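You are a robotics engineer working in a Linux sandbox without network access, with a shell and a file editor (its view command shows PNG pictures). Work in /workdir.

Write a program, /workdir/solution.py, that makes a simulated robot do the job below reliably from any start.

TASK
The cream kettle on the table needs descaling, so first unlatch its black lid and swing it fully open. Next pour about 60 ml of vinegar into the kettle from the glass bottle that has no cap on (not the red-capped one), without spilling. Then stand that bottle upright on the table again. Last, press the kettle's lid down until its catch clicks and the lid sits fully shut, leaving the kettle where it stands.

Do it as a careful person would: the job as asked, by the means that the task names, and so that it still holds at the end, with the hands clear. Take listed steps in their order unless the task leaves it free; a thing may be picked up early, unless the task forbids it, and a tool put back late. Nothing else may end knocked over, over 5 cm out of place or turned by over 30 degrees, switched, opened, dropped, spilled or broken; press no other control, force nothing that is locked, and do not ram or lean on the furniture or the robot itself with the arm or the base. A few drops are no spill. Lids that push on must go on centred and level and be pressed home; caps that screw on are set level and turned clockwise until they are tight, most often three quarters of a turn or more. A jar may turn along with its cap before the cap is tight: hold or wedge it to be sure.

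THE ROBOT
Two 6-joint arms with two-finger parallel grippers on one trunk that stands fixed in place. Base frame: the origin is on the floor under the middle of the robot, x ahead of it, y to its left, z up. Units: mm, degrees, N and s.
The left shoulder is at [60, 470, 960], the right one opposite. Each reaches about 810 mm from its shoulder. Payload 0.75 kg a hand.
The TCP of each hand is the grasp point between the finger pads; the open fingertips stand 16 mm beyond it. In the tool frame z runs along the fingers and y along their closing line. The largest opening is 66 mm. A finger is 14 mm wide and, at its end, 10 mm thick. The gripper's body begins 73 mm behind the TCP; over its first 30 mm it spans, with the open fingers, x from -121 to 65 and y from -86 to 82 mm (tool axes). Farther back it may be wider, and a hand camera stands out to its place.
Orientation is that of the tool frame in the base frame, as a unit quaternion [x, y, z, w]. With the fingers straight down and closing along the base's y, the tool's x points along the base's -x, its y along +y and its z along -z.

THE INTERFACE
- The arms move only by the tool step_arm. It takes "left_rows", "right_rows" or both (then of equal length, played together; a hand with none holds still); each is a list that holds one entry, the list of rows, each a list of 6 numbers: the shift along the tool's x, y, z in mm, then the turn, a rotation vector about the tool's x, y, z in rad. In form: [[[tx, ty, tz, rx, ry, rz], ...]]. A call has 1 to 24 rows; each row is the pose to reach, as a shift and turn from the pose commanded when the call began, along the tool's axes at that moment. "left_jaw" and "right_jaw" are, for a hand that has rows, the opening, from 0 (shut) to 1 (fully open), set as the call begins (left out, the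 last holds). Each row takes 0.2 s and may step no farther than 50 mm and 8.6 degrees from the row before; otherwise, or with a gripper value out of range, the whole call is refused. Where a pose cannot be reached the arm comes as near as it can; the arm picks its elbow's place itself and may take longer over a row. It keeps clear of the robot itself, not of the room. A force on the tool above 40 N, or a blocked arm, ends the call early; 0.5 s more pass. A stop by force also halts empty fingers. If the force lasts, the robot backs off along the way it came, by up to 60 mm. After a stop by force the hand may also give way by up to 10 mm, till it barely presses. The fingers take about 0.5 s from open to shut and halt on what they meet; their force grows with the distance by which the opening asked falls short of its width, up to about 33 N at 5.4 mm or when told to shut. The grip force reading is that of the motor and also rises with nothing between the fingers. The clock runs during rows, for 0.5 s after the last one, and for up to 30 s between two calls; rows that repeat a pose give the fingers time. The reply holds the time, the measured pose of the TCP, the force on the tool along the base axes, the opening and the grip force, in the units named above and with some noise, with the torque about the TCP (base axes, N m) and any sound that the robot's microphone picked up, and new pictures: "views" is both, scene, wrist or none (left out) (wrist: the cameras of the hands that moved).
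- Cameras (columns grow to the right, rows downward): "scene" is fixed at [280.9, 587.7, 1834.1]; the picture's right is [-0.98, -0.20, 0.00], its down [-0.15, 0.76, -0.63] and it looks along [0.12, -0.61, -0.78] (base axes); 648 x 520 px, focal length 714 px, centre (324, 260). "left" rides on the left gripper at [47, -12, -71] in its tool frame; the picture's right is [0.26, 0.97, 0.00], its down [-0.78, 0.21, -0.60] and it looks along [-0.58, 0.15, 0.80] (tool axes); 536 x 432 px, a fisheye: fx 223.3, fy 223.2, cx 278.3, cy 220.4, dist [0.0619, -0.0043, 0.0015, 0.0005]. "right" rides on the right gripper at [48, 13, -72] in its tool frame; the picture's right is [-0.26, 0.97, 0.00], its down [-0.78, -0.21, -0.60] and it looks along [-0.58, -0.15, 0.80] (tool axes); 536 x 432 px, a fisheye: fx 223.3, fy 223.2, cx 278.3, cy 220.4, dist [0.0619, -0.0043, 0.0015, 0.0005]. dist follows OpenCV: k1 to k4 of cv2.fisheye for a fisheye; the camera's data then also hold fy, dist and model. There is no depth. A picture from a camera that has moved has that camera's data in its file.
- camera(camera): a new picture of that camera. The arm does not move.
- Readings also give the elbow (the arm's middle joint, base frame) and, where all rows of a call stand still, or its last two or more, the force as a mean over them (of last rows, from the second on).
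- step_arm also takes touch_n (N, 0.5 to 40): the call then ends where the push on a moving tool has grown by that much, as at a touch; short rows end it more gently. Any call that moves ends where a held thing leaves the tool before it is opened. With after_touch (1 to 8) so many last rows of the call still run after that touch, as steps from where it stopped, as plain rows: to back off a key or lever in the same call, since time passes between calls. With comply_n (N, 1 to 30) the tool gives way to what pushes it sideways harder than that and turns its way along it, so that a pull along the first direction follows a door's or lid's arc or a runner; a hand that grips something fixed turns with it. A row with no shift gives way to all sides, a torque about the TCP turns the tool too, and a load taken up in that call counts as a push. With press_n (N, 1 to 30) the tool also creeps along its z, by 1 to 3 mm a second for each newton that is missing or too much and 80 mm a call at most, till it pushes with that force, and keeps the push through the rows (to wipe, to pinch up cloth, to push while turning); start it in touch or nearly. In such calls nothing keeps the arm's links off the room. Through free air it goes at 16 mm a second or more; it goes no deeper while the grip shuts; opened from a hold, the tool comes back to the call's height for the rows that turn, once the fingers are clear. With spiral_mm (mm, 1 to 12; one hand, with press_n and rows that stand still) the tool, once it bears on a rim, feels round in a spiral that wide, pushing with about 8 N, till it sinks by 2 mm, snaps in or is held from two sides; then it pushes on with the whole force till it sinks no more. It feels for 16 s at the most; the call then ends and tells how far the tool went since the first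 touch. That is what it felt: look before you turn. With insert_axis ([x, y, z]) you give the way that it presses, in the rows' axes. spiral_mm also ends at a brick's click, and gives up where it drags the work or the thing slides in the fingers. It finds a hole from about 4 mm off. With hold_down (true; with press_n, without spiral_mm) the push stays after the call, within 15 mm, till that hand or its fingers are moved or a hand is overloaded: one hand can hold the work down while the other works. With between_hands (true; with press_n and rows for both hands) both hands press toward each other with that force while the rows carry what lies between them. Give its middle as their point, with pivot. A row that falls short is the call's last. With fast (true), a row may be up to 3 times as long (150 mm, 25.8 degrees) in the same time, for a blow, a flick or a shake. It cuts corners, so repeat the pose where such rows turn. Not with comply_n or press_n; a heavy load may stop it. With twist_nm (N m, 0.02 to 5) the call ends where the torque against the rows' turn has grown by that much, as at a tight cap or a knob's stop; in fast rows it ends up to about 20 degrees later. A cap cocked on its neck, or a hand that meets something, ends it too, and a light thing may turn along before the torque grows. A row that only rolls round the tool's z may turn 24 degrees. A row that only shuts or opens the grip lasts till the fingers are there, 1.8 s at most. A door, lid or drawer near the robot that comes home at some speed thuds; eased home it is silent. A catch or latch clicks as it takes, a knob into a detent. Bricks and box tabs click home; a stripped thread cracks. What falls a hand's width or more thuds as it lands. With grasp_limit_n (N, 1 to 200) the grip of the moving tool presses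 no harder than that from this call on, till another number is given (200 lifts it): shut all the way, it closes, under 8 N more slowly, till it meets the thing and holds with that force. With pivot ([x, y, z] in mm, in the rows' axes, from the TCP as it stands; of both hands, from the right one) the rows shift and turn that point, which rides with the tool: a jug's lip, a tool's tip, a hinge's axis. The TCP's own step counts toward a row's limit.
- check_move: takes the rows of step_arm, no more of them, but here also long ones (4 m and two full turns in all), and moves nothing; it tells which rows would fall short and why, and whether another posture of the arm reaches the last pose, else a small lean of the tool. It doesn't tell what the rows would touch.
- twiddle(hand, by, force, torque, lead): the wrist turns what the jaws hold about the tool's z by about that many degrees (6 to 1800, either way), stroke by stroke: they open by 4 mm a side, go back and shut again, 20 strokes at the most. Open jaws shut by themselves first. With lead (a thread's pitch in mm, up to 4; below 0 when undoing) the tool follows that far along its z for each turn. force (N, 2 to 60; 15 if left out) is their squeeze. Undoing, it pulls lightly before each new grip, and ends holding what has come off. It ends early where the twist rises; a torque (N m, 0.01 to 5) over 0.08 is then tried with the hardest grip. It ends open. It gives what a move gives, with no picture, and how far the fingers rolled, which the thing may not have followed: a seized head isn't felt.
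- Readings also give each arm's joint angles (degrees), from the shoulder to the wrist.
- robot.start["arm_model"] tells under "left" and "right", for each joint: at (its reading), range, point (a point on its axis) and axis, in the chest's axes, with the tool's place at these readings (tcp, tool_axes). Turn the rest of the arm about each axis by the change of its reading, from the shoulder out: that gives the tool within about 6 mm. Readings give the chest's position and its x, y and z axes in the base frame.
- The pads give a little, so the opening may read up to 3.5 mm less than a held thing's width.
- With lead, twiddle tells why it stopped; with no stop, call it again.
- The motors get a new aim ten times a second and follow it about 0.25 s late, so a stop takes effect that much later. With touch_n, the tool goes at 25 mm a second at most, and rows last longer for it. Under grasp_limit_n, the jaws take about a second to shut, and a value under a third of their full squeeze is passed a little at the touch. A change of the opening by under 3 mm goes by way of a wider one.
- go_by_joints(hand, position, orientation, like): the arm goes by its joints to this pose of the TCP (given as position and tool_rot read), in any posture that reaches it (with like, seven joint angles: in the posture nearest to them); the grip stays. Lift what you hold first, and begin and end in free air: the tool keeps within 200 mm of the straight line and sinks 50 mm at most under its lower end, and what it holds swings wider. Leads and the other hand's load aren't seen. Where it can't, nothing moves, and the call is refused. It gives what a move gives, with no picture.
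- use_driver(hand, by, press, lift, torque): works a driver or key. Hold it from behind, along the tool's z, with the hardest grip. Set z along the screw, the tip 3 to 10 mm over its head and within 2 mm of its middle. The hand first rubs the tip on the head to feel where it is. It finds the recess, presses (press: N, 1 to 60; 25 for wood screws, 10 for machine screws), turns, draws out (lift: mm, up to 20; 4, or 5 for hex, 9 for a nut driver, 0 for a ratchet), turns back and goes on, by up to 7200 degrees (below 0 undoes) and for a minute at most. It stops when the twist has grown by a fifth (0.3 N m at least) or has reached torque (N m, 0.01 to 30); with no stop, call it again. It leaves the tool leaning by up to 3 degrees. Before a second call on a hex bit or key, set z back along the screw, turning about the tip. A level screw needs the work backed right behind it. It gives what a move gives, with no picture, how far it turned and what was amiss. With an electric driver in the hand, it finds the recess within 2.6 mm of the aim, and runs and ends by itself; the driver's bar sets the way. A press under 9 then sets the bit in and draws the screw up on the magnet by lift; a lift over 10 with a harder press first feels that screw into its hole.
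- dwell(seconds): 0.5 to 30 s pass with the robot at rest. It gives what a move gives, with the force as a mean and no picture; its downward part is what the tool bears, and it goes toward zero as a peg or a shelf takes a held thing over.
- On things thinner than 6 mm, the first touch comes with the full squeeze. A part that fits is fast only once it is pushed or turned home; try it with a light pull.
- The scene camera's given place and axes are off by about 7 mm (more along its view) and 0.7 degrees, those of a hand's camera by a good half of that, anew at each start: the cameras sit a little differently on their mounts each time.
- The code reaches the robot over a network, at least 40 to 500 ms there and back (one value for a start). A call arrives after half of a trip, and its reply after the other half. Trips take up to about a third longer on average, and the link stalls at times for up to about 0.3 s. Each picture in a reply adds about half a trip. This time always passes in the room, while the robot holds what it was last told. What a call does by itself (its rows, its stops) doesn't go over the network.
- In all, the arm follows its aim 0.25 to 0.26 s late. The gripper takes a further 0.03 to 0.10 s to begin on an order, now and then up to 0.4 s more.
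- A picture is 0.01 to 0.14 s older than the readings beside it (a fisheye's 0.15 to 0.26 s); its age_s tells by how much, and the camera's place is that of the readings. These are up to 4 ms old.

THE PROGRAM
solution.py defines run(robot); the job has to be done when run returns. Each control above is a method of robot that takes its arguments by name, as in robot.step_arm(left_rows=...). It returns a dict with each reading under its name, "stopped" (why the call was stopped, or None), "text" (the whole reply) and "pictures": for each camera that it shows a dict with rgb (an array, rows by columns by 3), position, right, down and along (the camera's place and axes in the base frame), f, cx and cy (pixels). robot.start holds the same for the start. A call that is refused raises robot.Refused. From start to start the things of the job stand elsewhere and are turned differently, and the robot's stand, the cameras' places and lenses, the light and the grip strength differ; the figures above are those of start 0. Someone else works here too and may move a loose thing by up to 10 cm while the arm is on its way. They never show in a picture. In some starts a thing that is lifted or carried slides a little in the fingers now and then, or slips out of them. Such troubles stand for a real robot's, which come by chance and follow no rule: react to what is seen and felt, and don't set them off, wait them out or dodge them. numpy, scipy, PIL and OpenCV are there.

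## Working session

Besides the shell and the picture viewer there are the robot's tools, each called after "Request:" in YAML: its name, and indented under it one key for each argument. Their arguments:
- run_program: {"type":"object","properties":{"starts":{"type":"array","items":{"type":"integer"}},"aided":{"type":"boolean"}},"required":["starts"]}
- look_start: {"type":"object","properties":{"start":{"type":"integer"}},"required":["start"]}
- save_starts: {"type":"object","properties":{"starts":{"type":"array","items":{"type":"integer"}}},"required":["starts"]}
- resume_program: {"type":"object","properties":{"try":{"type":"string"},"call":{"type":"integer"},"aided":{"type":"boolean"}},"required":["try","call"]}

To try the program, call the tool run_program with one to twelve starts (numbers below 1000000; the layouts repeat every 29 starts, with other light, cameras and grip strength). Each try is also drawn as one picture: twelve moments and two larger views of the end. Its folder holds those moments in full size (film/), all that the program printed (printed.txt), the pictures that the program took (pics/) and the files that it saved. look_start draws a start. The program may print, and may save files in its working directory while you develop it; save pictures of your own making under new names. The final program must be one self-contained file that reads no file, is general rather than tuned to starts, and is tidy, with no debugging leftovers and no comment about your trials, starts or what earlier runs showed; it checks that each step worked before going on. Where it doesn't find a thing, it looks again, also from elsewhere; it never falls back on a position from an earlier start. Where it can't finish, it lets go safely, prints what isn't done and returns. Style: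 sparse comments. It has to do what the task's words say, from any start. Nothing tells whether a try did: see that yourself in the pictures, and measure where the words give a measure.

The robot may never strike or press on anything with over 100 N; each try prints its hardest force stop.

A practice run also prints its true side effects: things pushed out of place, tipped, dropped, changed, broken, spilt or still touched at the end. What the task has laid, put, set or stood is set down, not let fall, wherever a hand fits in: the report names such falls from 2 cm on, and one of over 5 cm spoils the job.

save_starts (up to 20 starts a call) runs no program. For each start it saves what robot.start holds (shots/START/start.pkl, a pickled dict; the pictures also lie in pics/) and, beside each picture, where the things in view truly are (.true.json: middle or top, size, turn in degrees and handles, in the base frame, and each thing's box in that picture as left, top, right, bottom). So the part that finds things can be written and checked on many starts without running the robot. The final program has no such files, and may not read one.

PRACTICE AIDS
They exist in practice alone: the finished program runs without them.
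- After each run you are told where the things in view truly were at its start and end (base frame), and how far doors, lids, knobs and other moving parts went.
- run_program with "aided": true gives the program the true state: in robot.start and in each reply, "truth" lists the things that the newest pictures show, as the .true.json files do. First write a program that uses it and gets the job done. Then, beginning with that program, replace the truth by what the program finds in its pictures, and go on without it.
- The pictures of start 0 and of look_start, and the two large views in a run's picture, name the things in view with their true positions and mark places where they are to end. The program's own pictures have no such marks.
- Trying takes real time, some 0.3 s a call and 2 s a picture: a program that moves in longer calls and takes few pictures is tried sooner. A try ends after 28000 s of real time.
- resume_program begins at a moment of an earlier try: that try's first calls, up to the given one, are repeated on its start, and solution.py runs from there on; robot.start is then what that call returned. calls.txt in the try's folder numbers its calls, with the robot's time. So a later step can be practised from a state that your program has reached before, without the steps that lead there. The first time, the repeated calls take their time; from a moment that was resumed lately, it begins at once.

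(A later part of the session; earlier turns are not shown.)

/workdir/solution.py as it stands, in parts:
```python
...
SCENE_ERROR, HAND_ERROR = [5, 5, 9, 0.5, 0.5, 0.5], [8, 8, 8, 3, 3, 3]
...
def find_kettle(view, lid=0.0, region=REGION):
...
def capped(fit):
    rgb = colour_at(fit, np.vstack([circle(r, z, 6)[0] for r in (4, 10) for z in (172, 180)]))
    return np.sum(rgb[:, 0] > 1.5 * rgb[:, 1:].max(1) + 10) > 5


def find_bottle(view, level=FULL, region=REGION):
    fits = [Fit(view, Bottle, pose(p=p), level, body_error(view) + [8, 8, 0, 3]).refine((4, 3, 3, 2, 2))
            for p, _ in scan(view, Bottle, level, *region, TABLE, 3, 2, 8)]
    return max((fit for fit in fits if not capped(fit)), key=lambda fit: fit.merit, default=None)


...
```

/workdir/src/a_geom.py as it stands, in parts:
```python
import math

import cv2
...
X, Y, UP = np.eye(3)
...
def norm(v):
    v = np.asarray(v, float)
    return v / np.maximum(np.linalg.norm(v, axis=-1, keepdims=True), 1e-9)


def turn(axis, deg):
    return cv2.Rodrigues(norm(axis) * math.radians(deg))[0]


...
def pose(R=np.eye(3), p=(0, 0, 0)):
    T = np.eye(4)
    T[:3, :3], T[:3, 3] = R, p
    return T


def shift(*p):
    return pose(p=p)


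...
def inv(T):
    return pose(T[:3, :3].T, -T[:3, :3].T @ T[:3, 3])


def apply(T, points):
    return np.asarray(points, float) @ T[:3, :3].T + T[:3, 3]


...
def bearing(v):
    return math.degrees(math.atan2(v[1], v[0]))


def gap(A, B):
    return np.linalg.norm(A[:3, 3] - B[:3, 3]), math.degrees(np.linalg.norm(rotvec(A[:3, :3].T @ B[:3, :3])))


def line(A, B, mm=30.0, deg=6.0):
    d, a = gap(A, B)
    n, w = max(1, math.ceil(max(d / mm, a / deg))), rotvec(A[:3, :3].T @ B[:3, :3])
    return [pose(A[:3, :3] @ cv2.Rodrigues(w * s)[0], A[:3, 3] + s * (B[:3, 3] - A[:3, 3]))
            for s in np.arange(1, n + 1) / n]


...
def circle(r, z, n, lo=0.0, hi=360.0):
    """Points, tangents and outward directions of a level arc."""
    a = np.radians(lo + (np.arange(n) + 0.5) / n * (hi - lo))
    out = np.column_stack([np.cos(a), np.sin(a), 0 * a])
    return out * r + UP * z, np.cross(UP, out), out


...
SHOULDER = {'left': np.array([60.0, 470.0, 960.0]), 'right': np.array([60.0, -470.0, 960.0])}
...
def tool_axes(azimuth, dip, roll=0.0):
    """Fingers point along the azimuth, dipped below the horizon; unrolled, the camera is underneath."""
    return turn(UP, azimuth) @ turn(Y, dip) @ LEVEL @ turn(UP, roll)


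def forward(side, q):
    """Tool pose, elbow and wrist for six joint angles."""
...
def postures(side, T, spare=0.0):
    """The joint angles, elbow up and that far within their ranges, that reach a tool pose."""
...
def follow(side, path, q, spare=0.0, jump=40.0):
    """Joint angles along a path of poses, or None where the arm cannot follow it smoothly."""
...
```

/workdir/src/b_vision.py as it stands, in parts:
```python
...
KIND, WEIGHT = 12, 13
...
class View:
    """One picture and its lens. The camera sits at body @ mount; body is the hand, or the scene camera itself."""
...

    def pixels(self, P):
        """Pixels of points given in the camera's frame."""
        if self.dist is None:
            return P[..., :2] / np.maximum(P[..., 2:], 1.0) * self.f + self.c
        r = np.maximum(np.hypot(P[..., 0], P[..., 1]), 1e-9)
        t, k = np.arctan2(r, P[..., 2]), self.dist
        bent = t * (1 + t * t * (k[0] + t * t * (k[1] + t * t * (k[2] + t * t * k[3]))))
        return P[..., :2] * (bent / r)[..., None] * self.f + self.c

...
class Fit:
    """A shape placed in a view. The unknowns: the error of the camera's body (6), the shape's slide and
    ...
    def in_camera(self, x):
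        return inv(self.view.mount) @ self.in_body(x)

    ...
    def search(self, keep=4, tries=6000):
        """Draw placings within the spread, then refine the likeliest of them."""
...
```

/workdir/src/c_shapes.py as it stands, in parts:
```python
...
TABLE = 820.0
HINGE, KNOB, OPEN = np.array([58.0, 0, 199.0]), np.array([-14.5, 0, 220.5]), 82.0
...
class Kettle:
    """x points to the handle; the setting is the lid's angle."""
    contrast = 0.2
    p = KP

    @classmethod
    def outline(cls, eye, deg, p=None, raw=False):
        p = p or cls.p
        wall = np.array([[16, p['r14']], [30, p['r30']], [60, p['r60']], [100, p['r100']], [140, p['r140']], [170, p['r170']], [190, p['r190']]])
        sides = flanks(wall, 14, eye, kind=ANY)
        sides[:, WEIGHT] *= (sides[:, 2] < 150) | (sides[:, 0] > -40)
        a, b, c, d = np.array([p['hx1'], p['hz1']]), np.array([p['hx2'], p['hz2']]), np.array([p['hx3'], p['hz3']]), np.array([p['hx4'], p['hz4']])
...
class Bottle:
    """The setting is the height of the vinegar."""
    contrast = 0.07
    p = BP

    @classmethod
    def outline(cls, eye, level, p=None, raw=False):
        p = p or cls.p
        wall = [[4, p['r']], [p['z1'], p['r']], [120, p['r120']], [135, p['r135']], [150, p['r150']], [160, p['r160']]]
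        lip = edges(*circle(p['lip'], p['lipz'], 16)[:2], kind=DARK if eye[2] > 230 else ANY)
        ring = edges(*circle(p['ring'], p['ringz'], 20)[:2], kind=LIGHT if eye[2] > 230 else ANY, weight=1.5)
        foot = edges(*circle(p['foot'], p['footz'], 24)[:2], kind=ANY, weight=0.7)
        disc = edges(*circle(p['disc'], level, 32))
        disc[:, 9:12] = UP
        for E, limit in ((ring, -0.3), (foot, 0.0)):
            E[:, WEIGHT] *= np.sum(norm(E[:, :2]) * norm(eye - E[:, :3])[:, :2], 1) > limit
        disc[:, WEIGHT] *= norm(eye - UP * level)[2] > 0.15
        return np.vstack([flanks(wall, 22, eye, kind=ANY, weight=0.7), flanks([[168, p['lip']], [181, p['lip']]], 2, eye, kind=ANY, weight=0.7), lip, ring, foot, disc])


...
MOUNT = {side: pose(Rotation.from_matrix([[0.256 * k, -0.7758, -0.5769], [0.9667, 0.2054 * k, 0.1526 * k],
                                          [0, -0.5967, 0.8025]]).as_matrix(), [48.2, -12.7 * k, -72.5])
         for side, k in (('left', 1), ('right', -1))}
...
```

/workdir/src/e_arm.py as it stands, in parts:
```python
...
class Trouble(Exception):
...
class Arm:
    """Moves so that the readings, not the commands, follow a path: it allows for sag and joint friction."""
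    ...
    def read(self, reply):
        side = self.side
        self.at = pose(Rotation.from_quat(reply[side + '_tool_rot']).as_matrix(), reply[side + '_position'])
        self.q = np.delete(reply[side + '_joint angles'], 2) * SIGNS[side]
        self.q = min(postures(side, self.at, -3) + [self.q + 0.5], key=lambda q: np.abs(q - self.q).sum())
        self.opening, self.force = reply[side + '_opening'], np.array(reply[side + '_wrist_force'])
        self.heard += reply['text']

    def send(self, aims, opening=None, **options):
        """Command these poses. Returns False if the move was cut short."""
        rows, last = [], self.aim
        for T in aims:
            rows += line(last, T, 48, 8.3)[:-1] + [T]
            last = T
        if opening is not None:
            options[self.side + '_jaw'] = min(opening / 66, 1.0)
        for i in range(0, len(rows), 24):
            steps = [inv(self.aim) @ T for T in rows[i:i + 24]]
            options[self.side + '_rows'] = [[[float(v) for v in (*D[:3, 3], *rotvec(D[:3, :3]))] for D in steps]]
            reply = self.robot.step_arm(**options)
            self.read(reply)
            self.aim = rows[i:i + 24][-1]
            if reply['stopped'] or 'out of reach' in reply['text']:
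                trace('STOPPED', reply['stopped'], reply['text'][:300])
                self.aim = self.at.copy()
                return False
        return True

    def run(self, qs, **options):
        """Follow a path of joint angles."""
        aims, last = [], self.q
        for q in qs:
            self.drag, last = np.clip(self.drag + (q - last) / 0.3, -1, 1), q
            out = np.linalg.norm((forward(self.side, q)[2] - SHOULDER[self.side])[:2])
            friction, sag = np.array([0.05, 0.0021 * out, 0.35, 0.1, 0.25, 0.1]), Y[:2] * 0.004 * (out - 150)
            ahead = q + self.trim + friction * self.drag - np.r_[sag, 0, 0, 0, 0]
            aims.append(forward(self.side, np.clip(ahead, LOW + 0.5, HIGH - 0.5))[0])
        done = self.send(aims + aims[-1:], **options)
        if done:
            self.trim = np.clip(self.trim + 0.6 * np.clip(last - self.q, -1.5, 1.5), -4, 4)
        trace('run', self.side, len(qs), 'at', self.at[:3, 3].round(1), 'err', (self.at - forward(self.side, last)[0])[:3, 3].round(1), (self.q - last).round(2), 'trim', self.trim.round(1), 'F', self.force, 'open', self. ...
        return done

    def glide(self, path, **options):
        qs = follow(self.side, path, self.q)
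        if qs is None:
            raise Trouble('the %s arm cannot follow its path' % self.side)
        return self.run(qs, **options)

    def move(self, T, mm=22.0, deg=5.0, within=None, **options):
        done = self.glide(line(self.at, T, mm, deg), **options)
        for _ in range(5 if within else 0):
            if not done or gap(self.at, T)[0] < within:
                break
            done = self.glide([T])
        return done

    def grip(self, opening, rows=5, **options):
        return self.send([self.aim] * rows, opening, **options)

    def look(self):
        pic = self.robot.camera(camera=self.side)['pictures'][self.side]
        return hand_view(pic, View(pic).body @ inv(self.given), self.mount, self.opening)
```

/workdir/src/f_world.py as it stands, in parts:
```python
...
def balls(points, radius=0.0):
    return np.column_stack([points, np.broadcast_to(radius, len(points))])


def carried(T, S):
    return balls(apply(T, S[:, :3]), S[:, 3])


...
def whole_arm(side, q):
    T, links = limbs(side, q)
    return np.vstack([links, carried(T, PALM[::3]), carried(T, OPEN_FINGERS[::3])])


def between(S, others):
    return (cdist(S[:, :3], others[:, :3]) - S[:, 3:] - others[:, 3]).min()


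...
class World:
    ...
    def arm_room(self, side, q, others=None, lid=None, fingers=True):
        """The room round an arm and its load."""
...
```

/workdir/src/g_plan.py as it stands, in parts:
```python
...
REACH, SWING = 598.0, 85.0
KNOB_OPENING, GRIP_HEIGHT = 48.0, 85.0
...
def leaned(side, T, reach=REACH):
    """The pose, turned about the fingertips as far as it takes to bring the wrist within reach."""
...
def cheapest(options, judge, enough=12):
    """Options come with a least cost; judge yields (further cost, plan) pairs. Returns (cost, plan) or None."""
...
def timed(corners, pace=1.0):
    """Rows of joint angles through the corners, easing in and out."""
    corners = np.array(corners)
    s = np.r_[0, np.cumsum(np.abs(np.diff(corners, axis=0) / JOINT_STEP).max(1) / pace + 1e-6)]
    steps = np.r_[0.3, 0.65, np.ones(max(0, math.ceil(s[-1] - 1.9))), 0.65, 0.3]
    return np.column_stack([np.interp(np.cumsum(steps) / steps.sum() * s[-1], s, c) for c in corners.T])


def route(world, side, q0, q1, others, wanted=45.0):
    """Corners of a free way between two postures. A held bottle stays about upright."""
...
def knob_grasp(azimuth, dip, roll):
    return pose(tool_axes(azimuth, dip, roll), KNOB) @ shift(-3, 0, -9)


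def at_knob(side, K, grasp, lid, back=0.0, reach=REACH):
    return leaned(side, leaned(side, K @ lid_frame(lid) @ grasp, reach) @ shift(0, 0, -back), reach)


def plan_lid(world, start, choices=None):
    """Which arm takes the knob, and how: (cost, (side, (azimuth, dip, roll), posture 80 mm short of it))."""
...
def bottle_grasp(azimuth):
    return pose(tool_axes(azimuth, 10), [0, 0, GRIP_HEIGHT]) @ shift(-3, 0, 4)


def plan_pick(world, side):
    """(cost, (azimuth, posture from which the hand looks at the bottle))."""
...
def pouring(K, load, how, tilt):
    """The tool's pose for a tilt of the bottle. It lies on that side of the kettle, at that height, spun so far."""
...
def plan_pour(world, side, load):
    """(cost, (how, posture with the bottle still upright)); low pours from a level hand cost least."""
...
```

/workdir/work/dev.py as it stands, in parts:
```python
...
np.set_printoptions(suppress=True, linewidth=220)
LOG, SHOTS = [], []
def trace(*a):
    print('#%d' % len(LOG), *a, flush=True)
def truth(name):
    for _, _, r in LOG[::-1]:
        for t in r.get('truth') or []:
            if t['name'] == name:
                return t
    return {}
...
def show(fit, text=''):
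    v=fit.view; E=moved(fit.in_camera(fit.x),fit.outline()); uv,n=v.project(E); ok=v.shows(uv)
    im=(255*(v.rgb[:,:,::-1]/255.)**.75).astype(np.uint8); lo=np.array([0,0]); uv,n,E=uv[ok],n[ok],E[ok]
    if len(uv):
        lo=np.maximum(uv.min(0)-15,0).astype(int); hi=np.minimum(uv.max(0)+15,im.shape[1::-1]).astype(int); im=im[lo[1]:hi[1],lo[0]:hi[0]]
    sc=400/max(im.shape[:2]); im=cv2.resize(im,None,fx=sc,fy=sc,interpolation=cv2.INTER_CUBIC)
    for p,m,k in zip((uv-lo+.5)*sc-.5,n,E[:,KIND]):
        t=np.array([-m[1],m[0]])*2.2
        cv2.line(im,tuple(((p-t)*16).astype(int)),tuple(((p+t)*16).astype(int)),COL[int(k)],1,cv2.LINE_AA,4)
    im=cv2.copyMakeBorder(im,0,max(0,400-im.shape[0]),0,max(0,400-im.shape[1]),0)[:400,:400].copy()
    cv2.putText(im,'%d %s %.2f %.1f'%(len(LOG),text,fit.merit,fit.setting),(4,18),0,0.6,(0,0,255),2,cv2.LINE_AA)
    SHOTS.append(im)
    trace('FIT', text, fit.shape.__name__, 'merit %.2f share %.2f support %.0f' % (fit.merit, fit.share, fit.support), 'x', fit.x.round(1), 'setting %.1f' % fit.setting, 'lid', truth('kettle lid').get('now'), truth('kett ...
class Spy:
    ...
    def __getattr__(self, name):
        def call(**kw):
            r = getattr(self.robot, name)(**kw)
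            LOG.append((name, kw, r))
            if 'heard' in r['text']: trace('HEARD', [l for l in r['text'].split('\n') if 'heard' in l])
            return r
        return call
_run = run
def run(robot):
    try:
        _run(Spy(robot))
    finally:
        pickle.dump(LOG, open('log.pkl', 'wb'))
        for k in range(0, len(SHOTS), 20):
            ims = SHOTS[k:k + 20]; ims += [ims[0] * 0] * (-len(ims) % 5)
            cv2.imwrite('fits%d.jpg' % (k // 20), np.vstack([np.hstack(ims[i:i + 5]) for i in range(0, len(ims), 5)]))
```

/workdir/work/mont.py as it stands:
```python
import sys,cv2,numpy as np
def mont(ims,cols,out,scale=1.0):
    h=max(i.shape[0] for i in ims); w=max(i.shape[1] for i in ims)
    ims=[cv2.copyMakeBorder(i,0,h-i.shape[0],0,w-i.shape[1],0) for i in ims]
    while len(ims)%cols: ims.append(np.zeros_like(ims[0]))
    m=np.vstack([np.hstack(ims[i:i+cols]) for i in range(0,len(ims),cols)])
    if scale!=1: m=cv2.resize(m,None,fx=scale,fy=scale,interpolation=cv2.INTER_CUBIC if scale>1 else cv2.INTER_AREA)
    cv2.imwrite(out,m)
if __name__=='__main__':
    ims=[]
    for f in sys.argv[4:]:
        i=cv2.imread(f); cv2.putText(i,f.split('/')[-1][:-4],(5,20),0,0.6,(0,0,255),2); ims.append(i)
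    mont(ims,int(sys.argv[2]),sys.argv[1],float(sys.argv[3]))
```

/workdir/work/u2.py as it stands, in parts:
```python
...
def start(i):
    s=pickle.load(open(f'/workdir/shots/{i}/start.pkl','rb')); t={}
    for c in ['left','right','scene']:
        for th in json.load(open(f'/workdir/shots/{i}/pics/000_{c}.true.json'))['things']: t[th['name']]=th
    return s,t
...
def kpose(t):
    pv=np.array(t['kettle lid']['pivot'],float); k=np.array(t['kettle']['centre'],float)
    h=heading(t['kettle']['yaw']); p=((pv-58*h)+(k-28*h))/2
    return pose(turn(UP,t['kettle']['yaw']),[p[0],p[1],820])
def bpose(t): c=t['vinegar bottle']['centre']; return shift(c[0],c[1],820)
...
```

```bash
cd /workdir && cat >> src/g_plan.py <<'E'


def plan_view(world, side, target, sights, others, distance, elevation, azimuths):
    """A posture from which a hand looks at the target and sees those points. Azimuths come with their costs."""
    def judge(option):
        azimuth, dip, roll = option
        T = pose(tool_axes(azimuth + 180, dip, roll), target) @ shift(0, 0, 72 - distance)
        if leaned(side, T) is not T:
            return
        rays = np.linspace(sights, apply(T, MOUNT[side][:3, 3]), 16)[2:-2].transpose(1, 0, 2)
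        for q in postures(side, T, 6):
            room = world.arm_room(side, q, others)
            if room > 25:
                hidden = np.mean([min(world.room(balls(ray)), between(balls(ray), others) - 10) < 0 for ray in rays])
                yield 40 * hidden + 0.3 * max(0, 45 - room) + np.abs(q[3::2]).sum() / 60 + 0.5 * max(0, 15 - abs(q[4])), q

    return cheapest([(cost + 0.3 * abs(off), (azimuth, elevation + off + 11 * (1 if roll == 0 else -1), roll))
                     for cost, azimuth in azimuths for off in (-14, -7, 0, 7, 14) for roll in (0, 180)], judge, 30)


def plan_gauge(world, side, watcher, avoid=()):
    """(cost, (posture that holds the bottle up, posture from which the other hand looks at the vinegar))."""
    sign = 1 if side == 'right' else -1

    def judge(option):
        place, azimuth = option
        B = pose(turn(UP, azimuth - bearing(inv(world.load)[:3, 2])), place)
        T = B @ inv(world.load)
        for q in postures(side, T, 6) if leaned(side, T) is T else []:
            if world.arm_room(side, q) > 35 and abs(q[4]) > 12 and abs(q[3]) < 100:
                view = plan_view(world, watcher, place + 80 * UP, apply(B, circle(12, 62, 4)[0]), whole_arm(side, q), 210, 38,
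                                 [(abs(off - 90) / 10, azimuth + sign * (180 - off)) for off in (60, 75, 90, 105, 120)])
                if view and all(np.abs(view[1] - old).max() > 15 for old in avoid):
                    yield view[0], (q, view[1])

    return cheapest([(abs(x - 400) / 40 + abs(y - 150) / 30 + z / 30, (np.array([x, -sign * y, TABLE + z]), sign * azimuth))
                     for x in (260, 330, 400, 470) for y in (90, 150, 210, 270) for z in (60, 110, 160, 210)
                     for azimuth in (10, 35)], judge, 4)
E
python3 - <<'E'
s=open('/workdir/src/e_arm.py').read()
s=s.replace('''        """Command these poses. Returns False if the move was cut short."""
''','')
s=s.replace('''                trace('STOPPED', reply['stopped'], reply['text'][:300])
                self.aim = self.at.copy()
                return False
        return True
''','''                trace('STOPPED', reply['stopped'], reply['text'][:300])
                self.aim = self.at.copy()
                raise Trouble('the %s arm stopped short: %s' % (self.side, reply['stopped'] or 'out of reach'))
''')
s=s.replace('''    def run(self, qs, **options):
        """Follow a path of joint angles."""''','''    def run(self, qs, learn=0.5, **options):
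        """Follow a path of joint angles."""''')
s=s.replace('''        done = self.send(aims + aims[-1:], **options)
        if done:
            self.trim = np.clip(self.trim + 0.6 * np.clip(last - self.q, -1.5, 1.5), -4, 4)
''','''        self.send(aims + aims[-1:], **options)
        self.trim = np.clip(self.trim + learn * np.clip(last - self.q, -1.5, 1.5), -4, 4)
''').replace('''        return done

    def glide''','''
    def glide''').replace("        return self.run(qs, **options)","        self.run(qs, **options)")
s=s.replace('''        done = self.glide(line(self.at, T, mm, deg), **options)
        for _ in range(5 if within else 0):
            if not done or gap(self.at, T)[0] < within:
                break
            done = self.glide([T])
        return done
''','''        self.glide(line(self.at, T, mm, deg), **options)
        for _ in range(4 if within else 0):
            if gap(self.at, T)[0] > within:
                self.glide([T])
''').replace("        return self.send([self.aim]","        self.send([self.aim]")
s=s.replace('''        pic = self.robot.camera(camera=self.side)['pictures'][self.side]
''','''        reply = self.robot.camera(camera=self.side)
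        pic, self.heard = reply['pictures'][self.side], self.heard + reply['text']
''')
open('/workdir/src/e_arm.py','w').write(s)
s=open('/workdir/src/b_vision.py').read()
s=s.replace('''    def pixels(self, P):''','''    def about(self, body, camera):
        """The same picture, with the camera at that pose and its errors reckoned about another body."""
        view = copy.copy(self)
        view.body, view.mount = body, inv(body) @ camera
        return view

    def pixels(self, P):''')
open('/workdir/src/b_vision.py','w').write(s)
s=open('/workdir/src/a_geom.py').read()
s=s.replace('import math\n','import copy\nimport math\n',1)
open('/workdir/src/a_geom.py','w').write(s)
E
cat > src/h_job.py <<'E'


# ---- The job ----

WANTED_ML, ML_PER_MM, ML_PER_DEGREE, FIRST_TILT = 60.0, 2.29, 13.0, 84.5
NEAR = [4, 4, 4, 1.5, 1.5, 1.5, 0, 0, 0]


class Job:
    def __init__(self, robot):
        self.robot, self.world = robot, World()
        self.arms = {side: Arm(robot, side) for side in SHOULDER}
        self.kettle, self.bottle = self.world.kettle, self.world.bottle
        self.busy, self.known, self.pressed = None, False, False
        self.full, self.poured, self.pours = None, 0.0, []
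        self.pour_plan = self.gauge_plan = self.aimed = None

    def other(self, arm):
        return self.arms['left' if arm.side == 'right' else 'right']

    def go(self, arm, q, **options):
        if options or np.abs(q - arm.q).max() > 2:
            others = whole_arm(self.other(arm).side, self.other(arm).q)
            arm.run(timed(route(self.world, arm.side, arm.q, q, others)), **options)

    def park(self):
        for arm in self.arms.values():
            if arm.side != self.world.holder:
                self.go(arm, arm.home)

    # Looking

    def scene(self):
        return View(self.robot.camera(camera='scene')['pictures']['scene'])

    def views(self):
        """Pictures of the table, from more and more places."""
        yield self.scene()
        for x, y, z, azimuth, dip in ((300, 330, 1240, 35, 65), (330, 130, 1220, 50, 55), (200, 200, 1220, 10, 55)):
            for arm in self.arms.values():
                sign = 1 if arm.side == 'left' else -1
                if arm.side != self.world.holder:
                    self.go(arm, postures(arm.side, pose(tool_axes(-sign * azimuth, dip), [x, sign * y, z]))[0])
                    yield arm.look()
                    yield self.scene()
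                    self.go(arm, arm.home)

    def locate(self):
        missing = [self.kettle] + [self.bottle] * (not self.world.holder)
        for view in self.views():
            for thing in missing[:]:
                if thing is self.kettle:
                    fit = max((find_kettle(view, lid) for lid in ((0.0, OPEN) if self.pours or self.busy else (0.0,))), key=merit)
                else:
                    fit = find_bottle(view, thing.setting)
                fit and show(fit, 'locate')
                if merit(fit) > thing.shape.sure:
                    thing.place, thing.setting = fit.place, fit.setting if thing is self.kettle else thing.setting
                    missing.remove(thing)
            if not missing:
                self.known = True
                return self.park()
        raise Trouble('cannot find the ' + missing[0].shape.__name__.lower())

    def sight(self, arm, thing):
        """The first look from a new posture. The thing may have been moved since it was last seen."""
        view = arm.look()
        fit = Fit(view, thing.shape, thing.place, thing.setting, HAND_ERROR + [14, 14, 3 * (thing is self.kettle), 0]).search()
        show(fit, 'sight')
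        if fit.merit < thing.shape.sure:
            find = find_kettle if thing is self.kettle else find_bottle
            fit = max(fit, find(view, thing.setting, thing.place[:2, 3] + [[-135], [135]]), key=merit)
            show(fit, 'wide')
        if fit.merit < thing.shape.likely:
            raise Trouble('the %s is not where it was' % thing.shape.__name__.lower())
        thing.place, thing.seen = fit.place, view.body @ fit.held
        return fit

    def track(self, arm, thing, play=0.0):
        view = arm.look()
        fit = Fit(view, thing.shape, thing.seen, thing.setting, NEAR + [play]).search()
        show(fit, 'track')
        if fit.merit < thing.shape.least:
            raise Trouble('lost sight of the ' + thing.shape.__name__.lower())
        thing.seen, thing.setting = view.body @ fit.held, fit.setting
        return fit

    def close_in(self, arm, thing, target, stops):
        """Approach along the fingers, looking at each stop; target gives the pose so far short of the thing."""
        self.busy = arm
        for back in stops:
            arm.move(target(back), 10 if back < 30 else 20, within=1.5 if back < 30 else 3)
            self.track(arm, thing)
        if gap(arm.at, target(0))[0] > 2:
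            arm.move(target(0), 8, within=2)

    def back_off(self, arm, opening=66.0, mm=70.0):
        arm.grip(opening, 4)
        for step in (35, mm - 35):
            arm.move(leaned(arm.side, arm.at @ shift(0, 0, -step)), 12)

    # The lid

    def take_knob(self):
        """Returns the arm, and its pose as a function of the lid's angle."""
        plan = None
        for _ in range(4):
            cost, (side, how, q) = plan = need(plan_lid(self.world, self.kettle.setting), 'the knob')
            trace('lid plan', cost, side, how)
            arm = self.arms[side]
            self.go(self.other(arm), self.other(arm).home)
            self.go(arm, q, opening=KNOB_OPENING)
            before = self.kettle.place
            self.sight(arm, self.kettle)
            plan = plan_lid(self.world, self.kettle.setting, [(side, how)])
            if plan and plan[0] < cost + 8 and gap(before, self.kettle.place)[0] < 45:
                break
        else:
            raise Trouble('no steady way to the knob')

        def on_knob(lid, back=0.0):
            return at_knob(side, self.kettle.seen, knob_grasp(*how), lid, back)

        self.close_in(arm, self.kettle, lambda back: on_knob(self.kettle.setting, back), (45, 22, 0))
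        arm.grip(0)
        if not 17 < arm.opening < 28:
            raise Trouble('missed the knob')
        self.track(arm, self.kettle)
        return arm, on_knob

    def swing(self, arm, on_knob, start, end):
        angles = np.linspace(start, end, math.ceil(abs(end - start) / 6.1) + 1)
        for i, (a, b) in enumerate(zip(angles, angles[1:])):
            arm.glide([on_knob(lid) for lid in np.linspace(a, b, 4)[1:]])
            self.kettle.setting = float(np.clip(self.kettle.setting + b - a, 0, OPEN))
            if arm.opening < 12:
                raise Trouble('the knob slipped')
            if i % 2 and i < len(angles) - 2:
                self.track(arm, self.kettle, 3)
        self.kettle.setting = min(end, OPEN)

    def let_go_of_knob(self, arm):
        """Returns the lid's angle as seen afterwards."""
        self.back_off(arm, KNOB_OPENING)
        self.busy, view = None, arm.look()
        fit = max((Fit(view, Kettle, self.kettle.seen, lid, NEAR + [4]).search() for lid in (0.0, OPEN)), key=merit)
        show(fit, 'after')
        self.kettle.setting = OPEN if fit.setting > 40 else 0.0
        if fit.merit < Kettle.least:
            raise Trouble('cannot see the lid')
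        return fit.setting

    def open_lid(self):
        arm, on_knob = self.take_knob()
        self.swing(arm, on_knob, 0.0, SWING)
        arm.heard = ''
        if self.let_go_of_knob(arm) < OPEN - 8 or 'click' in arm.heard:
            raise Trouble('the lid did not stay open')
        self.park()

    def shut_lid(self):
        arm, on_knob = self.take_knob()
        arm.heard, was_open = '', self.kettle.setting > 40
        self.swing(arm, on_knob, self.kettle.setting, 0.0)
        rest, least = arm.aim, 3
        for depth in range(1, 11):
            clicked = 'click' in arm.heard
            if clicked and depth > least or not was_open and depth > 6:
                break
            least = least if clicked else max(least, depth + 1)
            arm.send([shift(0, 0, -3 * depth) @ rest] * 2)
            trace('press', depth, arm.at[:3, 3].round(1), arm.force)
        arm.send([rest] * 2)
        if self.let_go_of_knob(arm) > 3 or was_open and 'click' not in arm.heard:
            raise Trouble('the catch did not take')
        self.pressed = True

    # The bottle

    def take_bottle(self):
        world = self.world
        for _ in range(4):
            for side in sorted(SHOULDER, key=lambda side: np.linalg.norm(SHOULDER[side] - self.bottle.place[:3, 3])):
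                plan = plan_pick(world, side)
                if plan:
                    break
            arm, before = self.arms[side], self.bottle.place
            self.go(arm, need(plan, 'the bottle')[1][1], opening=66)
            if capped(self.sight(arm, self.bottle)):
                raise Trouble('that bottle has a cap on')
            if gap(before, self.bottle.place)[0] < 45:
                break
        G = bottle_grasp(need(plan_pick(world, side), 'the bottle')[1][0])
        self.close_in(arm, self.bottle, lambda back: self.bottle.seen @ G @ shift(0, 0, -back), (85, 50, 25, 0))
        arm.grip(0)
        if not 52 < arm.opening < 62:
            raise Trouble('missed the bottle')
        world.load, world.holder = self.track(arm, self.bottle).held, side
        self.stood, self.light, self.busy = arm.at @ world.load, (arm.trim.copy(), arm.q.copy()), None
        self.pour_plan = self.gauge_plan = self.aimed = None
        arm.trim += [0, -0.6, 0, 0, -0.3, 0]
        arm.move(shift(0, 0, 70) @ arm.at, 8)

    def check_load(self, arm):
        """See whether the bottle has slid in the fingers."""
        if not 52 < arm.opening < 62:
            raise Trouble('the bottle is not in the fingers')
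        view = arm.look()
        was = view.body @ self.world.load
        fit = Fit(view, Bottle, was, self.bottle.setting, [5, 1, 4, 1, 4, 1, 0, 0, 0, 0]).search()
        show(fit, 'load')
        mm, deg = gap(*(T @ shift(0, 0, GRIP_HEIGHT) for T in (fit.held, self.world.load)))
        trace('slid', mm, deg)
        if fit.merit > Bottle.least and (mm > 2 or deg > 1.5):
            self.world.load, self.aimed = fit.held, None

    def gauge(self, arm):
        """The height of the vinegar in the bottle, as the other hand sees it."""
        watcher = self.other(arm)
        self.gauge_plan = self.gauge_plan or need(plan_gauge(self.world, arm.side, watcher.side), 'a view of the vinegar')[1]
        self.go(arm, self.gauge_plan[0])
        self.go(watcher, self.gauge_plan[1])
        self.check_load(arm)
        view = watcher.look()
        B = arm.at @ self.world.load
        trace('GAUGE', B.tolist())
        fit = max((Fit(view.about(B @ shift(0, 0, 90), view.body @ view.mount), Bottle, B, level, [12, 12, 12, 3, 3, 0, 0, 0, 0, 4]).search()
                   for level in (self.bottle.setting, self.bottle.setting - 8)), key=merit)
        show(fit, 'gauge')
        extra_views(self, arm, watcher, B)
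        return fit.setting

    def take_aim(self, arm, watcher):
        """The other hand sees the bottle and the kettle together, which tells where the kettle is for this arm."""
        view = watcher.look()
        kettle = Fit(view, Kettle, self.kettle.seen, OPEN, NEAR + [0]).search()
        show(kettle, 'aim')
        B = self.kettle.place @ inv(self.aimed) @ arm.at @ self.world.load
        view = view.about(B @ shift(0, 0, 120), self.kettle.place @ inv(kettle.in_camera(kettle.x)))
        fit = Fit(view, Bottle, B, -1, [9, 9, 9, 2.5, 2.5, 0, 0, 0, 0, 0]).search()
        show(fit, 'aim')
        if min(kettle.merit - Kettle.least, fit.merit - Bottle.least) < 0:
            raise Trouble('cannot see the bottle over the kettle')
        self.aimed = arm.at @ self.world.load @ inv(view.body @ fit.held) @ self.kettle.place
        trace('AIMED', (inv(self.aimed) @ arm.at @ self.world.load).round(3).tolist())

    def plan_pouring(self, arm, watcher):
        world, K = self.world, self.kettle.place
        cost, (how, q) = need(plan_pour(world, arm.side, world.load), 'the kettle with the bottle')
        path = [pouring(K, world.load, how, tilt) for tilt in (0, 30, 60, 90)]
        others = np.vstack([whole_arm(arm.side, p) for p in follow(arm.side, path, q, jump=90)])
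        sights = np.vstack([apply(path[2] @ world.load, np.outer([20, 110, 140, 165, 183], UP)), apply(K, [[0, 0, 215]])])
        swept = np.vstack([carried(T @ world.load, GLASS_BALLS) for T in path])
        view = plan_view(world, watcher.side, (sights[2] + sights[-1]) / 2 - 25 * UP, sights, others, 310, 28,
                         [(0, azimuth) for azimuth in range(0, 360, 15)])
        trace('pour plan', cost, how, view and view[0])
        self.pour_plan = how, q, need(view, 'a view of the kettle')[1], K

    def pour(self):
        arm = self.arms[self.world.holder]
        watcher = self.other(arm)
        if self.full is None:
            self.full = self.bottle.setting = self.gauge(arm)
        for _ in range(3):
            if not self.pour_plan:
                self.plan_pouring(arm, watcher)
            how, q, watching, planned = self.pour_plan
            self.go(watcher, watching)
            before = self.kettle.place, self.kettle.seen
            self.sight(watcher, self.kettle)
            if self.aimed is not None and gap(before[1], self.kettle.seen)[0] < 7:
                self.kettle.place = before[0]
                break
            self.aimed = None
            if gap(planned, self.kettle.place)[0] < 15:
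                break
            self.pour_plan = None
        fresh = self.aimed is None
        if fresh:
            self.aimed = self.kettle.place

        def tip(start, end, step):
            arm.glide([pouring(self.aimed, self.world.load, how, tilt)
                       for tilt in np.linspace(start, end, math.ceil(abs(end - start) / step) + 1)[1:]])

        self.go(arm, q)
        if fresh:
            self.take_aim(arm, watcher)
        arm.move(pouring(self.aimed, self.world.load, how, 0), 10)
        tip(0, 60, 5)
        if fresh:
            self.take_aim(arm, watcher)
        tip(60, 74, 3)
        tip(74, 78, 2)
        tilt = next_tilt(self.pours)
        tip(78, tilt, 0.5)
        watcher.look(); trace('POURING', tilt, truth('vinegar bottle'), truth('kettle'), 'read tilt', math.degrees(math.acos((inv(self.aimed) @ arm.at @ self.world.load)[2, 2])))
        self.robot.dwell(seconds=5)
        watcher.look()
        tip(tilt, 74, 2)
        tip(74, 0, 5)
        self.bottle.setting = self.gauge(arm)
        self.poured = (self.full - self.bottle.setting) * ML_PER_MM
        self.pours.append((tilt, self.poured))
        trace('POURS', self.pours)

    def stand_bottle(self):
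        world = self.world
        arm = self.arms[world.holder]
        self.park()
        trim, q = self.light
        above = postures(arm.side, shift(0, 0, 60) @ self.stood @ inv(world.load))
        self.go(arm, min(need(above, 'the place of the bottle'), key=lambda other: np.abs(other - q).sum()))
        self.check_load(arm)
        down = self.stood @ inv(world.load)
        arm.move(shift(0, 0, 14) @ down, 10, within=2)
        arm.move(down, 3)
        for share in (0.5, 1.0):
            arm.trim += share * (trim - arm.trim)
            arm.glide([shift(0, 0, -1.5) @ down], learn=0)
        for depth in (4, 7, 10):
            if arm.at[2, 3] > down[2, 3] + 1:
                arm.glide([shift(0, 0, -depth) @ down], learn=0)
        trace('set down', (arm.at - down)[:3, 3].round(1))
        self.bottle.seen, self.busy = arm.at @ world.load, arm
        arm.grip(66, grasp_limit_n=200)
        world.holder = None
        self.back_off(arm, mm=90)
        self.busy = None
        self.track(arm, self.bottle)
        self.park()

    # The whole

    def enough(self):
        return self.poured > WANTED_ML - 4 or len(self.pours) >= 6

    def next_step(self):
        if not self.known:
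            return self.locate
        if not self.enough() and self.kettle.setting > 40:
            return self.pour if self.world.holder else self.take_bottle
        if self.world.holder:
            return self.stand_bottle
        return self.shut_lid if self.enough() else self.open_lid

    def recover(self):
        if self.world.holder and self.arms[self.world.holder].opening < 45:
            self.busy, self.world.holder = self.arms[self.world.holder], None
        if self.busy:
            self.back_off(self.busy)
        self.park()
        self.known = False


def merit(fit):
    return fit.merit if fit else -1.0


def need(plan, what):
    if not plan:
        raise Trouble('cannot reach ' + what)
    return plan


def next_tilt(pours):
    if not pours:
        return FIRST_TILT
    tilt, ml = pours[-1]
    return tilt + (2.5 if ml < 5 else min(WANTED_ML - ml, max(18, 0.65 * (WANTED_ML - ml))) / ML_PER_DEGREE)


def run(robot):
    job, troubles = Job(robot), 0
    while not job.pressed and troubles < 3:
        try:
            step = job.next_step()
            trace('STEP', step.__name__)
            step()
        except Trouble as trouble:
            print('Trouble:', trouble)
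            troubles += 1
            job.recover()
    job.park()
E
python3 - <<'E'
s=open('/workdir/src/c_shapes.py').read()
s=s.replace("    contrast = 0.2\n","    contrast, least, likely, sure = 0.2, 0.15, 0.25, 0.33\n").replace("    contrast = 0.07\n","    contrast, least, likely, sure = 0.07, 0.15, 0.25, 0.33\n")
s=s.replace("disc[:, WEIGHT] *= norm(eye - UP * level)[2] > 0.15","disc[:, WEIGHT] *= level > 0 and norm(eye - UP * level)[2] > 0.15")
open('/workdir/src/c_shapes.py','w').write(s)
s=open('/workdir/work/dev.py').read()
s=s.replace("_run = run\n",'''def extra_views(job, arm, watcher, B):
    job.robot.camera(camera='scene'); trace('truth', truth('vinegar bottle'))
_run = run
''')
s=s.replace("    print('#%d' % len(LOG), *a, flush=True)","    print('#%d %ds' % (len(LOG), CLOCK[0]), *a, flush=True)").replace("LOG, SHOTS = [], []","LOG, SHOTS, CLOCK, FITS = [], [], [0], []")
s=s.replace("            LOG.append((name, kw, r))","            LOG.append((name, kw, r)); CLOCK[0] = r.get('clock', CLOCK[0])")
s=s.replace("    SHOTS.append(im)\n","    SHOTS.append(im); FITS.append(dict(call=len(LOG)-1, tag=text, shape=fit.shape.__name__, body=v.body, mount=v.mount, start=fit.start, setting0=fit.setting0, spread=fit.spread, x=fit.x, merit=fit.merit, usable=np.packbits(v.usable), fisheye=v.dist is not None))\n")
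s=s.replace("        pickle.dump(LOG, open('log.pkl', 'wb'))","""        slim = lambda r: dict(r, pictures={c: dict(p, rgb=None) for c, p in (r.get('pictures') or {}).items()})
        pickle.dump(([(m, kw, slim(r)) for m, kw, r in LOG], FITS), open('log.pkl', 'wb'))""")
open('/workdir/work/dev.py','w').write(s)
E
cat > work/build.sh <<'E'
#!/bin/bash
cd /workdir && cat src/[a-y]_*.py work/dev.py "$@" > solution.py && python3 -m py_compile solution.py && python3 -m pyflakes solution.py 2>/dev/null
E
chmod +x work/build.sh; work/build.sh; cd work; cat > t_plan2.py <<'E'
from u2 import *
import builtins
trace=lambda *a: print('   ',*a)
home=np.array([0,-19.2,90.9,0,108.9,0.])
class A:
    def __init__(s,side): s.side=side
for i in range(29):
    s,t=start(i); W=World(); W.kettle.place=kpose(t); W.bottle.place=bpose(t); t0=time.time()
    W.kettle.setting=82; c=plan_pick(W,'right')
    load=inv(bottle_grasp(c[1][0])); W.holder,W.load='right',load
    g=plan_gauge(W,'right','left'); t1=time.time()
    J=Job.__new__(Job); J.world=W; J.kettle=W.kettle
    try: J.plan_pouring(A('right'),A('left'))
    except Trouble as e: print(i,e); continue
    t2=time.time()
    how,q,w,_=J.pour_plan; gr,gl=g[1]
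    out=[]
    for side,a,b,o in (('left',home,gl,gr),('left',gl,w,gr),('right',gr,q,w),('left',w,home,gr)):
        try: out.append(len(timed(route(W,side,a,b,whole_arm('left' if side=='right' else 'right',o)))))
        except Trouble: out.append(None)
    print(i,round(g[0]),(forward('right',gr)[0]@load)[:3,3].round(),gl.round(),w.round(),out,'t',round(t1-t0),round(t2-t1),round(time.time()-t2),flush=True)
E
python3 t_plan2.py
```

```text
Traceback (most recent call last):
  File "/workdir/work/t_plan2.py", line 13, in <module>
    try: J.plan_pouring(A('right'),A('left'))
         ~~~~~~~~~~~~~~^^^^^^^^^^^^^^^^^^^^^^
  File "/workdir/src/h_job.py", line 256, in plan_pouring
    trace('pour plan', cost, how, view and view[0])
    ^^^^^
NameError: name 'trace' is not defined. Did you mean: 'tracks'? Or did you forget to import 'trace'?
```

```bash
cd /workdir/work && cat >> u2.py <<'E'
def trace(*a): print('   ',*a)
def show(*a): pass
E
python3 t_plan2.py
```

```text
    pour plan 32.59823763464687 (270, -90, 340) 1.212125788246898
0 13 [ 400. -150.  930.] [ -56.   20.   69.  -15.   44. -160.] [-20. -18.  88. -32.  69.  40.] [26, 31, 18, 8] t 1 2 1
    pour plan 31.897560380825393 (270, -105, 320) 2.263214708134601
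1 16 [ 400. -150.  880.] [-58.  38.  36.  -7.  72.  12.] [  9. -11.  84. -54. 108.  82.] [21, 22, 23, 14] t 1 2 1
    pour plan 9.60605744609806 (220, 105, 250) 2.277557928117729
2 16 [ 400. -150.  880.] [-51.  33.  50. -24.  63.  38.] [ -8.   8.  69. -53. 104.  84.] [19, 16, 20, 15] t 1 3 1
    pour plan 8.85104566658678 (90, -105, 240) 4.07875495352453
3 12 [ 400. -150.  930.] [ -56.   15.   82.  -24.   30. -151.] [ -5.  -7.  80. -44.  99.  74.] [27, 39, 15, 13] t 1 1 2
    pour plan 9.385526050264758 (140, -105, 250) 0.28315403292871283
4 21 [ 400. -150.  880.] [-58.  38.  36.  -7.  72.  12.] [-52. -26. 104.  -8.  51.   9.] [20, 21, 23, 18] t 1 3 1
    pour plan 36.75196765413098 (80, 105, 340) 0.1727518679878755
5 20 [ 400. -150.  880.] [-58.  38.  36.  -7.  72.  12.] [-50. -32.  99.   5.  62.  -6.] [20, 22, 18, 17] t 1 4 1
    pour plan 31.891328188816928 (260, -120, 310) 2.2789547200292324
6 29 [ 400. -150.  930.] [-64.  28.  48.   7.  63. -10.] [ -2.   9.  61. -55. 112.  82.] [21, 20, 24, 14] t 1 3 1
    pour plan 34.5489567701133 (270, -120, 310) 2.083133593306129
7 17 [ 330. -150.  880.] [-65.  27.  55.  -3.  64.   5.] [-10.  28.  31. -57. 112.  68.] [21, 18, 21, 16] t 1 4 1
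    pour plan 32.50557463920191 (270, -90, 340) 0.7329698110094334
8 26 [ 330. -150.  880.] [ -64.   10.   98.  -18.   16. -159.] [-37. -27.  96. -20.  64.  24.] [25, 29, 16, 13] t 2 3 1
    pour plan 9.414701804712665 (140, -105, 250) 0.9562632034707435
9 14 [ 400. -150.  930.] [ -56.   20.   69.  -15.   44. -160.] [-74. -38. 112.  25.  62. -32.] [29, 24, 18, 24] t 1 2 1
    pour plan 10.846243129208222 (180, -90, 260) 2.26513587549061
10 31 [ 260. -150.  880.] [-68.  15.  79. -11.  46.  17.] [-15.  27.  38. -57. 116.  79.] [24, 18, 19, 16] t 1 1 1
    pour plan 29.03438174417248 (180, 105, 260) 1.1293973920231928
11 11 [ 400. -150.  880.] [ -56.   20.   78.  -18.   36. -156.] [-26.   5.  71. -30.  61.  38.] [25, 30, 23, 10] t 1 2 1
    pour plan 31.844596762333975 (260, -120, 310) 2.151169009182939
12 20 [ 400. -150.  880.] [-58.  38.  36.  -7.  72.  12.] [ -0.  -6.  80. -52. 100.  77.] [24, 23, 23, 14] t 1 3 2
    pour plan 31.879332253713446 (250, -120, 310) 1.8508648916769894
13 14 [ 330. -150.  880.] [-60.  31.  49. -15.  70.  27.] [ -5. -21.  94. -47.  86.  64.] [21, 19, 24, 12] t 1 3 1
    pour plan 9.318316203760201 (110, -105, 240) 8.195618422465783
14 16 [ 400. -150.  880.] [-58.  38.  36.  -7.  72.  12.] [-79. -30. 108.  39.  69. -53.] [21, 22, 18, 25] t 1 3 1
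    pour plan 30.856276621043712 (260, -105, 320) 1.2140645313833054
15 16 [ 400. -150.  880.] [-58.  38.  36.  -7.  72.  12.] [-20. -23.  95. -32.  68.  41.] [21, 20, 15, 8] t 1 2 1
    pour plan 32.13674433832938 (250, -120, 310) 2.1490712708199387
16 21 [ 400. -150.  880.] [-58.  38.  36.  -7.  72.  12.] [  0. -24.  96. -52. 101.  77.] [20, 22, 34, 14] t 1 4 2
    pour plan 9.791676616203798 (140, -105, 250) 1.3398384502697667
17 11 [ 400. -150.  880.] [ -56.   20.   78.  -18.   36. -156.] [-19. -25. 103. -35.  63.  46.] [25, 31, 17, 9] t 1 3 1
    pour plan 8.433355025654649 (250, 105, 240) 2.5528141134091222
18 17 [ 330. -150.  880.] [-65.  27.  55.  -3.  64.   5.] [-15.  20.  80. -73.  87. -80.] [21, 17, 23, 14] t 1 2 2
    pour plan 9.439359229152076 (110, -105, 240) 1.826531638122243
19 11 [ 400. -150.  880.] [ -56.   20.   78.  -18.   36. -156.] [-13. -11.  92. -45.  75.  64.] [25, 34, 18, 12] t 1 4 1
    pour plan 17.17822797522756 (180, 120, 240) 1.3109775873089466
20 14 [ 400. -150.  930.] [ -45.   35.   44.  -38.   70. -127.] [-69. -26. 105.  34.  62. -45.] [21, 24, 18, 22] t 1 2 1
    pour plan 9.468550934657744 (140, -105, 250) 0.5540424851123389
21 13 [ 400. -150.  880.] [ -45.   33.   56.  -41.   61. -120.] [-76. -40. 113.  15.  59. -18.] [23, 28, 21, 24] t 1 4 5
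    pour plan 32.30895807991202 (270, -105, 320) 0.6147959436219499
22 17 [ 400. -150.  980.] [ -49.   29.   44.  -29.   67. -142.] [-42. -23.  95. -17.  60.  20.] [23, 26, 13, 14] t 2 4 1
    pour plan 32.10619924940476 (90, 105, 320) 0.2113776377701821
23 18 [ 400. -150.  880.] [-58.  38.  36.  -7.  72.  12.] [-39. -25.  96.  -6.  58.   7.] [20, 21, 21, 14] t 1 3 1
    pour plan 24.232326838605612 (180, -105, 250) 2.15547112864624
24 13 [ 400. -150.  930.] [ -56.   20.   69.  -15.   44. -160.] [ 25.  -5. 114. -65. 107. -64.] [26, 30, 22, 12] t 1 2 1
    pour plan 8.632393100854085 (250, 105, 240) 1.5187260131818359
25 17 [ 330. -150.  880.] [-65.  27.  55.  -3.  64.   5.] [-28. -20. 101. -39.  66.  52.] [23, 17, 22, 11] t 1 3 1
    pour plan 31.752359644665617 (310, 90, 340) 1.6384498808910353
26 11 [ 400. -150.  880.] [ -56.   20.   78.  -18.   36. -156.] [-15.   0.  70. -43.  82.  55.] [25, 33, 19, 11] t 1 3 1
    pour plan 10.21319381827324 (270, 90, 260) 2.030504539837274
27 11 [ 400. -150.  880.] [ -56.   20.   78.  -18.   36. -156.] [-10.  11.  64. -50.  92.  72.] [25, 35, 21, 13] t 1 1 1
    pour plan 9.342416455148307 (140, -105, 250) 0.9850501393595713
28 21 [ 400. -150.  930.] [-51.  38.  32. -22.  76.  33.] [-73. -27. 104.  26.  58. -33.] [19, 21, 18, 24] t 1 4 1
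```

Request:
run_program:
  starts: [9]
  aided: true

```text
start 9: the program ran to its end; ended at 492 s after 173 calls; force stops 0; side effects: vinegar tipped; vinegar is still touched; picture: runs/010_start9/film.png
truly, at the start (base frame, mm): kettle lid middle [370.0, 109.0, 1019.0], turned to -0.0 degrees (shut 0.0, open 82.0); vinegar bottle middle [455.0, -178.0, 911.0], turned -55.0 degrees; kettle middle [375.0, 137.0, 918.0], turned 81.0 degrees; work table top [680.0, 100.0, 820.0], turned -90.0 degrees; lid middle [400.0, -400.0, 828.0], turned -90.0 degrees
truly, at the end (base frame, mm): kettle lid middle [377.0, 161.0, 1076.0], turned to 81.8 degrees (shut 0.0, open 82.0); vinegar bottle middle [290.0, 13.0, 1086.0], turned 11.0 degrees; kettle middle [375.0, 139.0, 918.0], turned 83.0 degrees; work table top [680.0, 100.0, 820.0], turned -90.0 degrees; kettle switch middle [474.0, 152.0, 842.0], turned to 0.0 degrees (shut 0.0, open 14.0)
truly, parts that move: kettle lid turns from 0 (shut) to 82 (open) degrees: -0 at the start, -0 to 82 on the way, 81.8 at the end; kettle switch turns from 0 (shut) to 14 (open) degrees: -0 at the start, -0 to -0 on the way, 0 at the end; right table drawer slides from 0 (shut) to 320 (open) mm: 0 at the start, 0 to 0 on the way, 0 at the end
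4 share 0.57 support 87 x [ 8.  -0.   7.4 -2.3  1.8  2.8 -1.4  1.1 -0.   0. ] setting 82.0 lid 81.8 [375.0, 139.0, 918.0] 83.0 0 [370.0, -169.0, 960.0] 10
#166 452s run right 18 at [ 250.4   13.4 1105.1] err [-0.8  0.1 -2.2] [ 0.24 -0.34  0.38 -0.67 -0.88  0.33] trim [-0.1 -0.2 -0.   0.9  0.1  0.2] F [-7.1 -5.7 -2. ] open 56.7
#167 452s FIT aim Kettle merit 0.54 share 0.57 support 86 x [ 1.1 -0.7 -0.6 -0.  -0.2  0.1  0.  -0.  -0.   0. ] setting 82.0 lid 81.8 [375.0, 139.0, 918.0] 83.0 0 [262.0, -17.0, 1089.0] 8
#167 452s FIT aim Bottle merit 0.30 share 0.46 support 17 x [  5.8 -10.2   5.7   0.5   0.1  -0.   -0.   -0.    0.    0. ] setting -1.0 lid 81.8 [375.0, 139.0, 918.0] 83.0 0 [262.0, -17.0, 1089.0] 8
#167 452s AIMED [[0.979, 0.045, -0.199, -106.089], [-0.059, 0.996, -0.061, 109.455], [0.196, 0.071, 0.978, 189.754], [0.0, 0.0, 0.0, 1.0]]
#168 457s run right 3 at [ 257.2   18.2 1107.4] err [ 0.7 -1.  -0.7] [-0.09 -0.16  0.26 -0.17 -0.15  0.32] trim [-0.1 -0.2 -0.1  1.   0.2  0. ] F [-11.6 -13.5  -7.8] open 56.5
#169 461s run right 12 at [ 275.3   37.6 1083.7] err [-1.1 -0.4  1.4] [ 0.17 -0.32 -0.12 -0.69  0.05 -0.23] trim [-0.2 -0.  -0.1  1.4  0.1  0.1] F [-21.4 -22.1 -10. ] open 56.7
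#170 461s FIT aim Kettle merit 0.55 share 0.58 support 87 x [ 0.8 -0.5 -0.  -0.1 -0.1  0.   0.  -0.  -0.   0. ] setting 82.0 lid 81.8 [375.0, 139.0, 918.0] 83.0 0 [289.0, 12.0, 1087.0] 58
#170 461s FIT aim Bottle merit 0.42 share 0.47 support 31 x [10.7 12.  12.8  2.  -0.4  0.   0.  -0.  -0.   0. ] setting -1.0 lid 81.8 [375.0, 139.0, 918.0] 83.0 0 [289.0, 12.0, 1087.0] 58
#170 461s AIMED [[0.694, 0.243, 0.678, -171.783], [0.214, 0.829, -0.517, 117.437], [-0.687, 0.504, 0.523, 214.045], [0.0, 0.0, 0.0, 1.0]]
Trouble: the right arm cannot follow its path
#172 470s run left 24 at [ 299.6  467.6 1161.7] err [-1.2 -2.6  3.5] [ 0.34 -0.87  0.04 -1.21 -0.54  0.18] trim [ 0.6 -0.1  0.1 -0.6 -0.4  0.5] F [-6.7  0.7 -7.6] open 48.0
#172 470s STEP locate
#173 470s FIT locate Kettle merit 0.54 share 0.55 support 82 x [-0.8 -2.4 -9.2 -0.2  0.2 -0.2 -0.5  0.1 -0.1 -0. ] setting -0.0 lid 81.8 [375.0, 139.0, 918.0] 83.0 0 [290.0, 12.0, 1087.0] 58
#173 470s STEP stand_bottle
Trouble: no free way for the right arm
#173 470s STEP locate
#174 470s FIT locate Kettle merit 0.54 share 0.55 support 82 x [-0.9 -2.2 -9.1 -0.2  0.2 -0.2 -0.6  0.  -0.1 -0. ] setting -0.0 lid 81.8 [375.0, 139.0, 918.0] 83.0 0 [290.0, 13.0, 1086.0] 58
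#174 470s STEP stand_bottle
Trouble: no free way for the right arm
```

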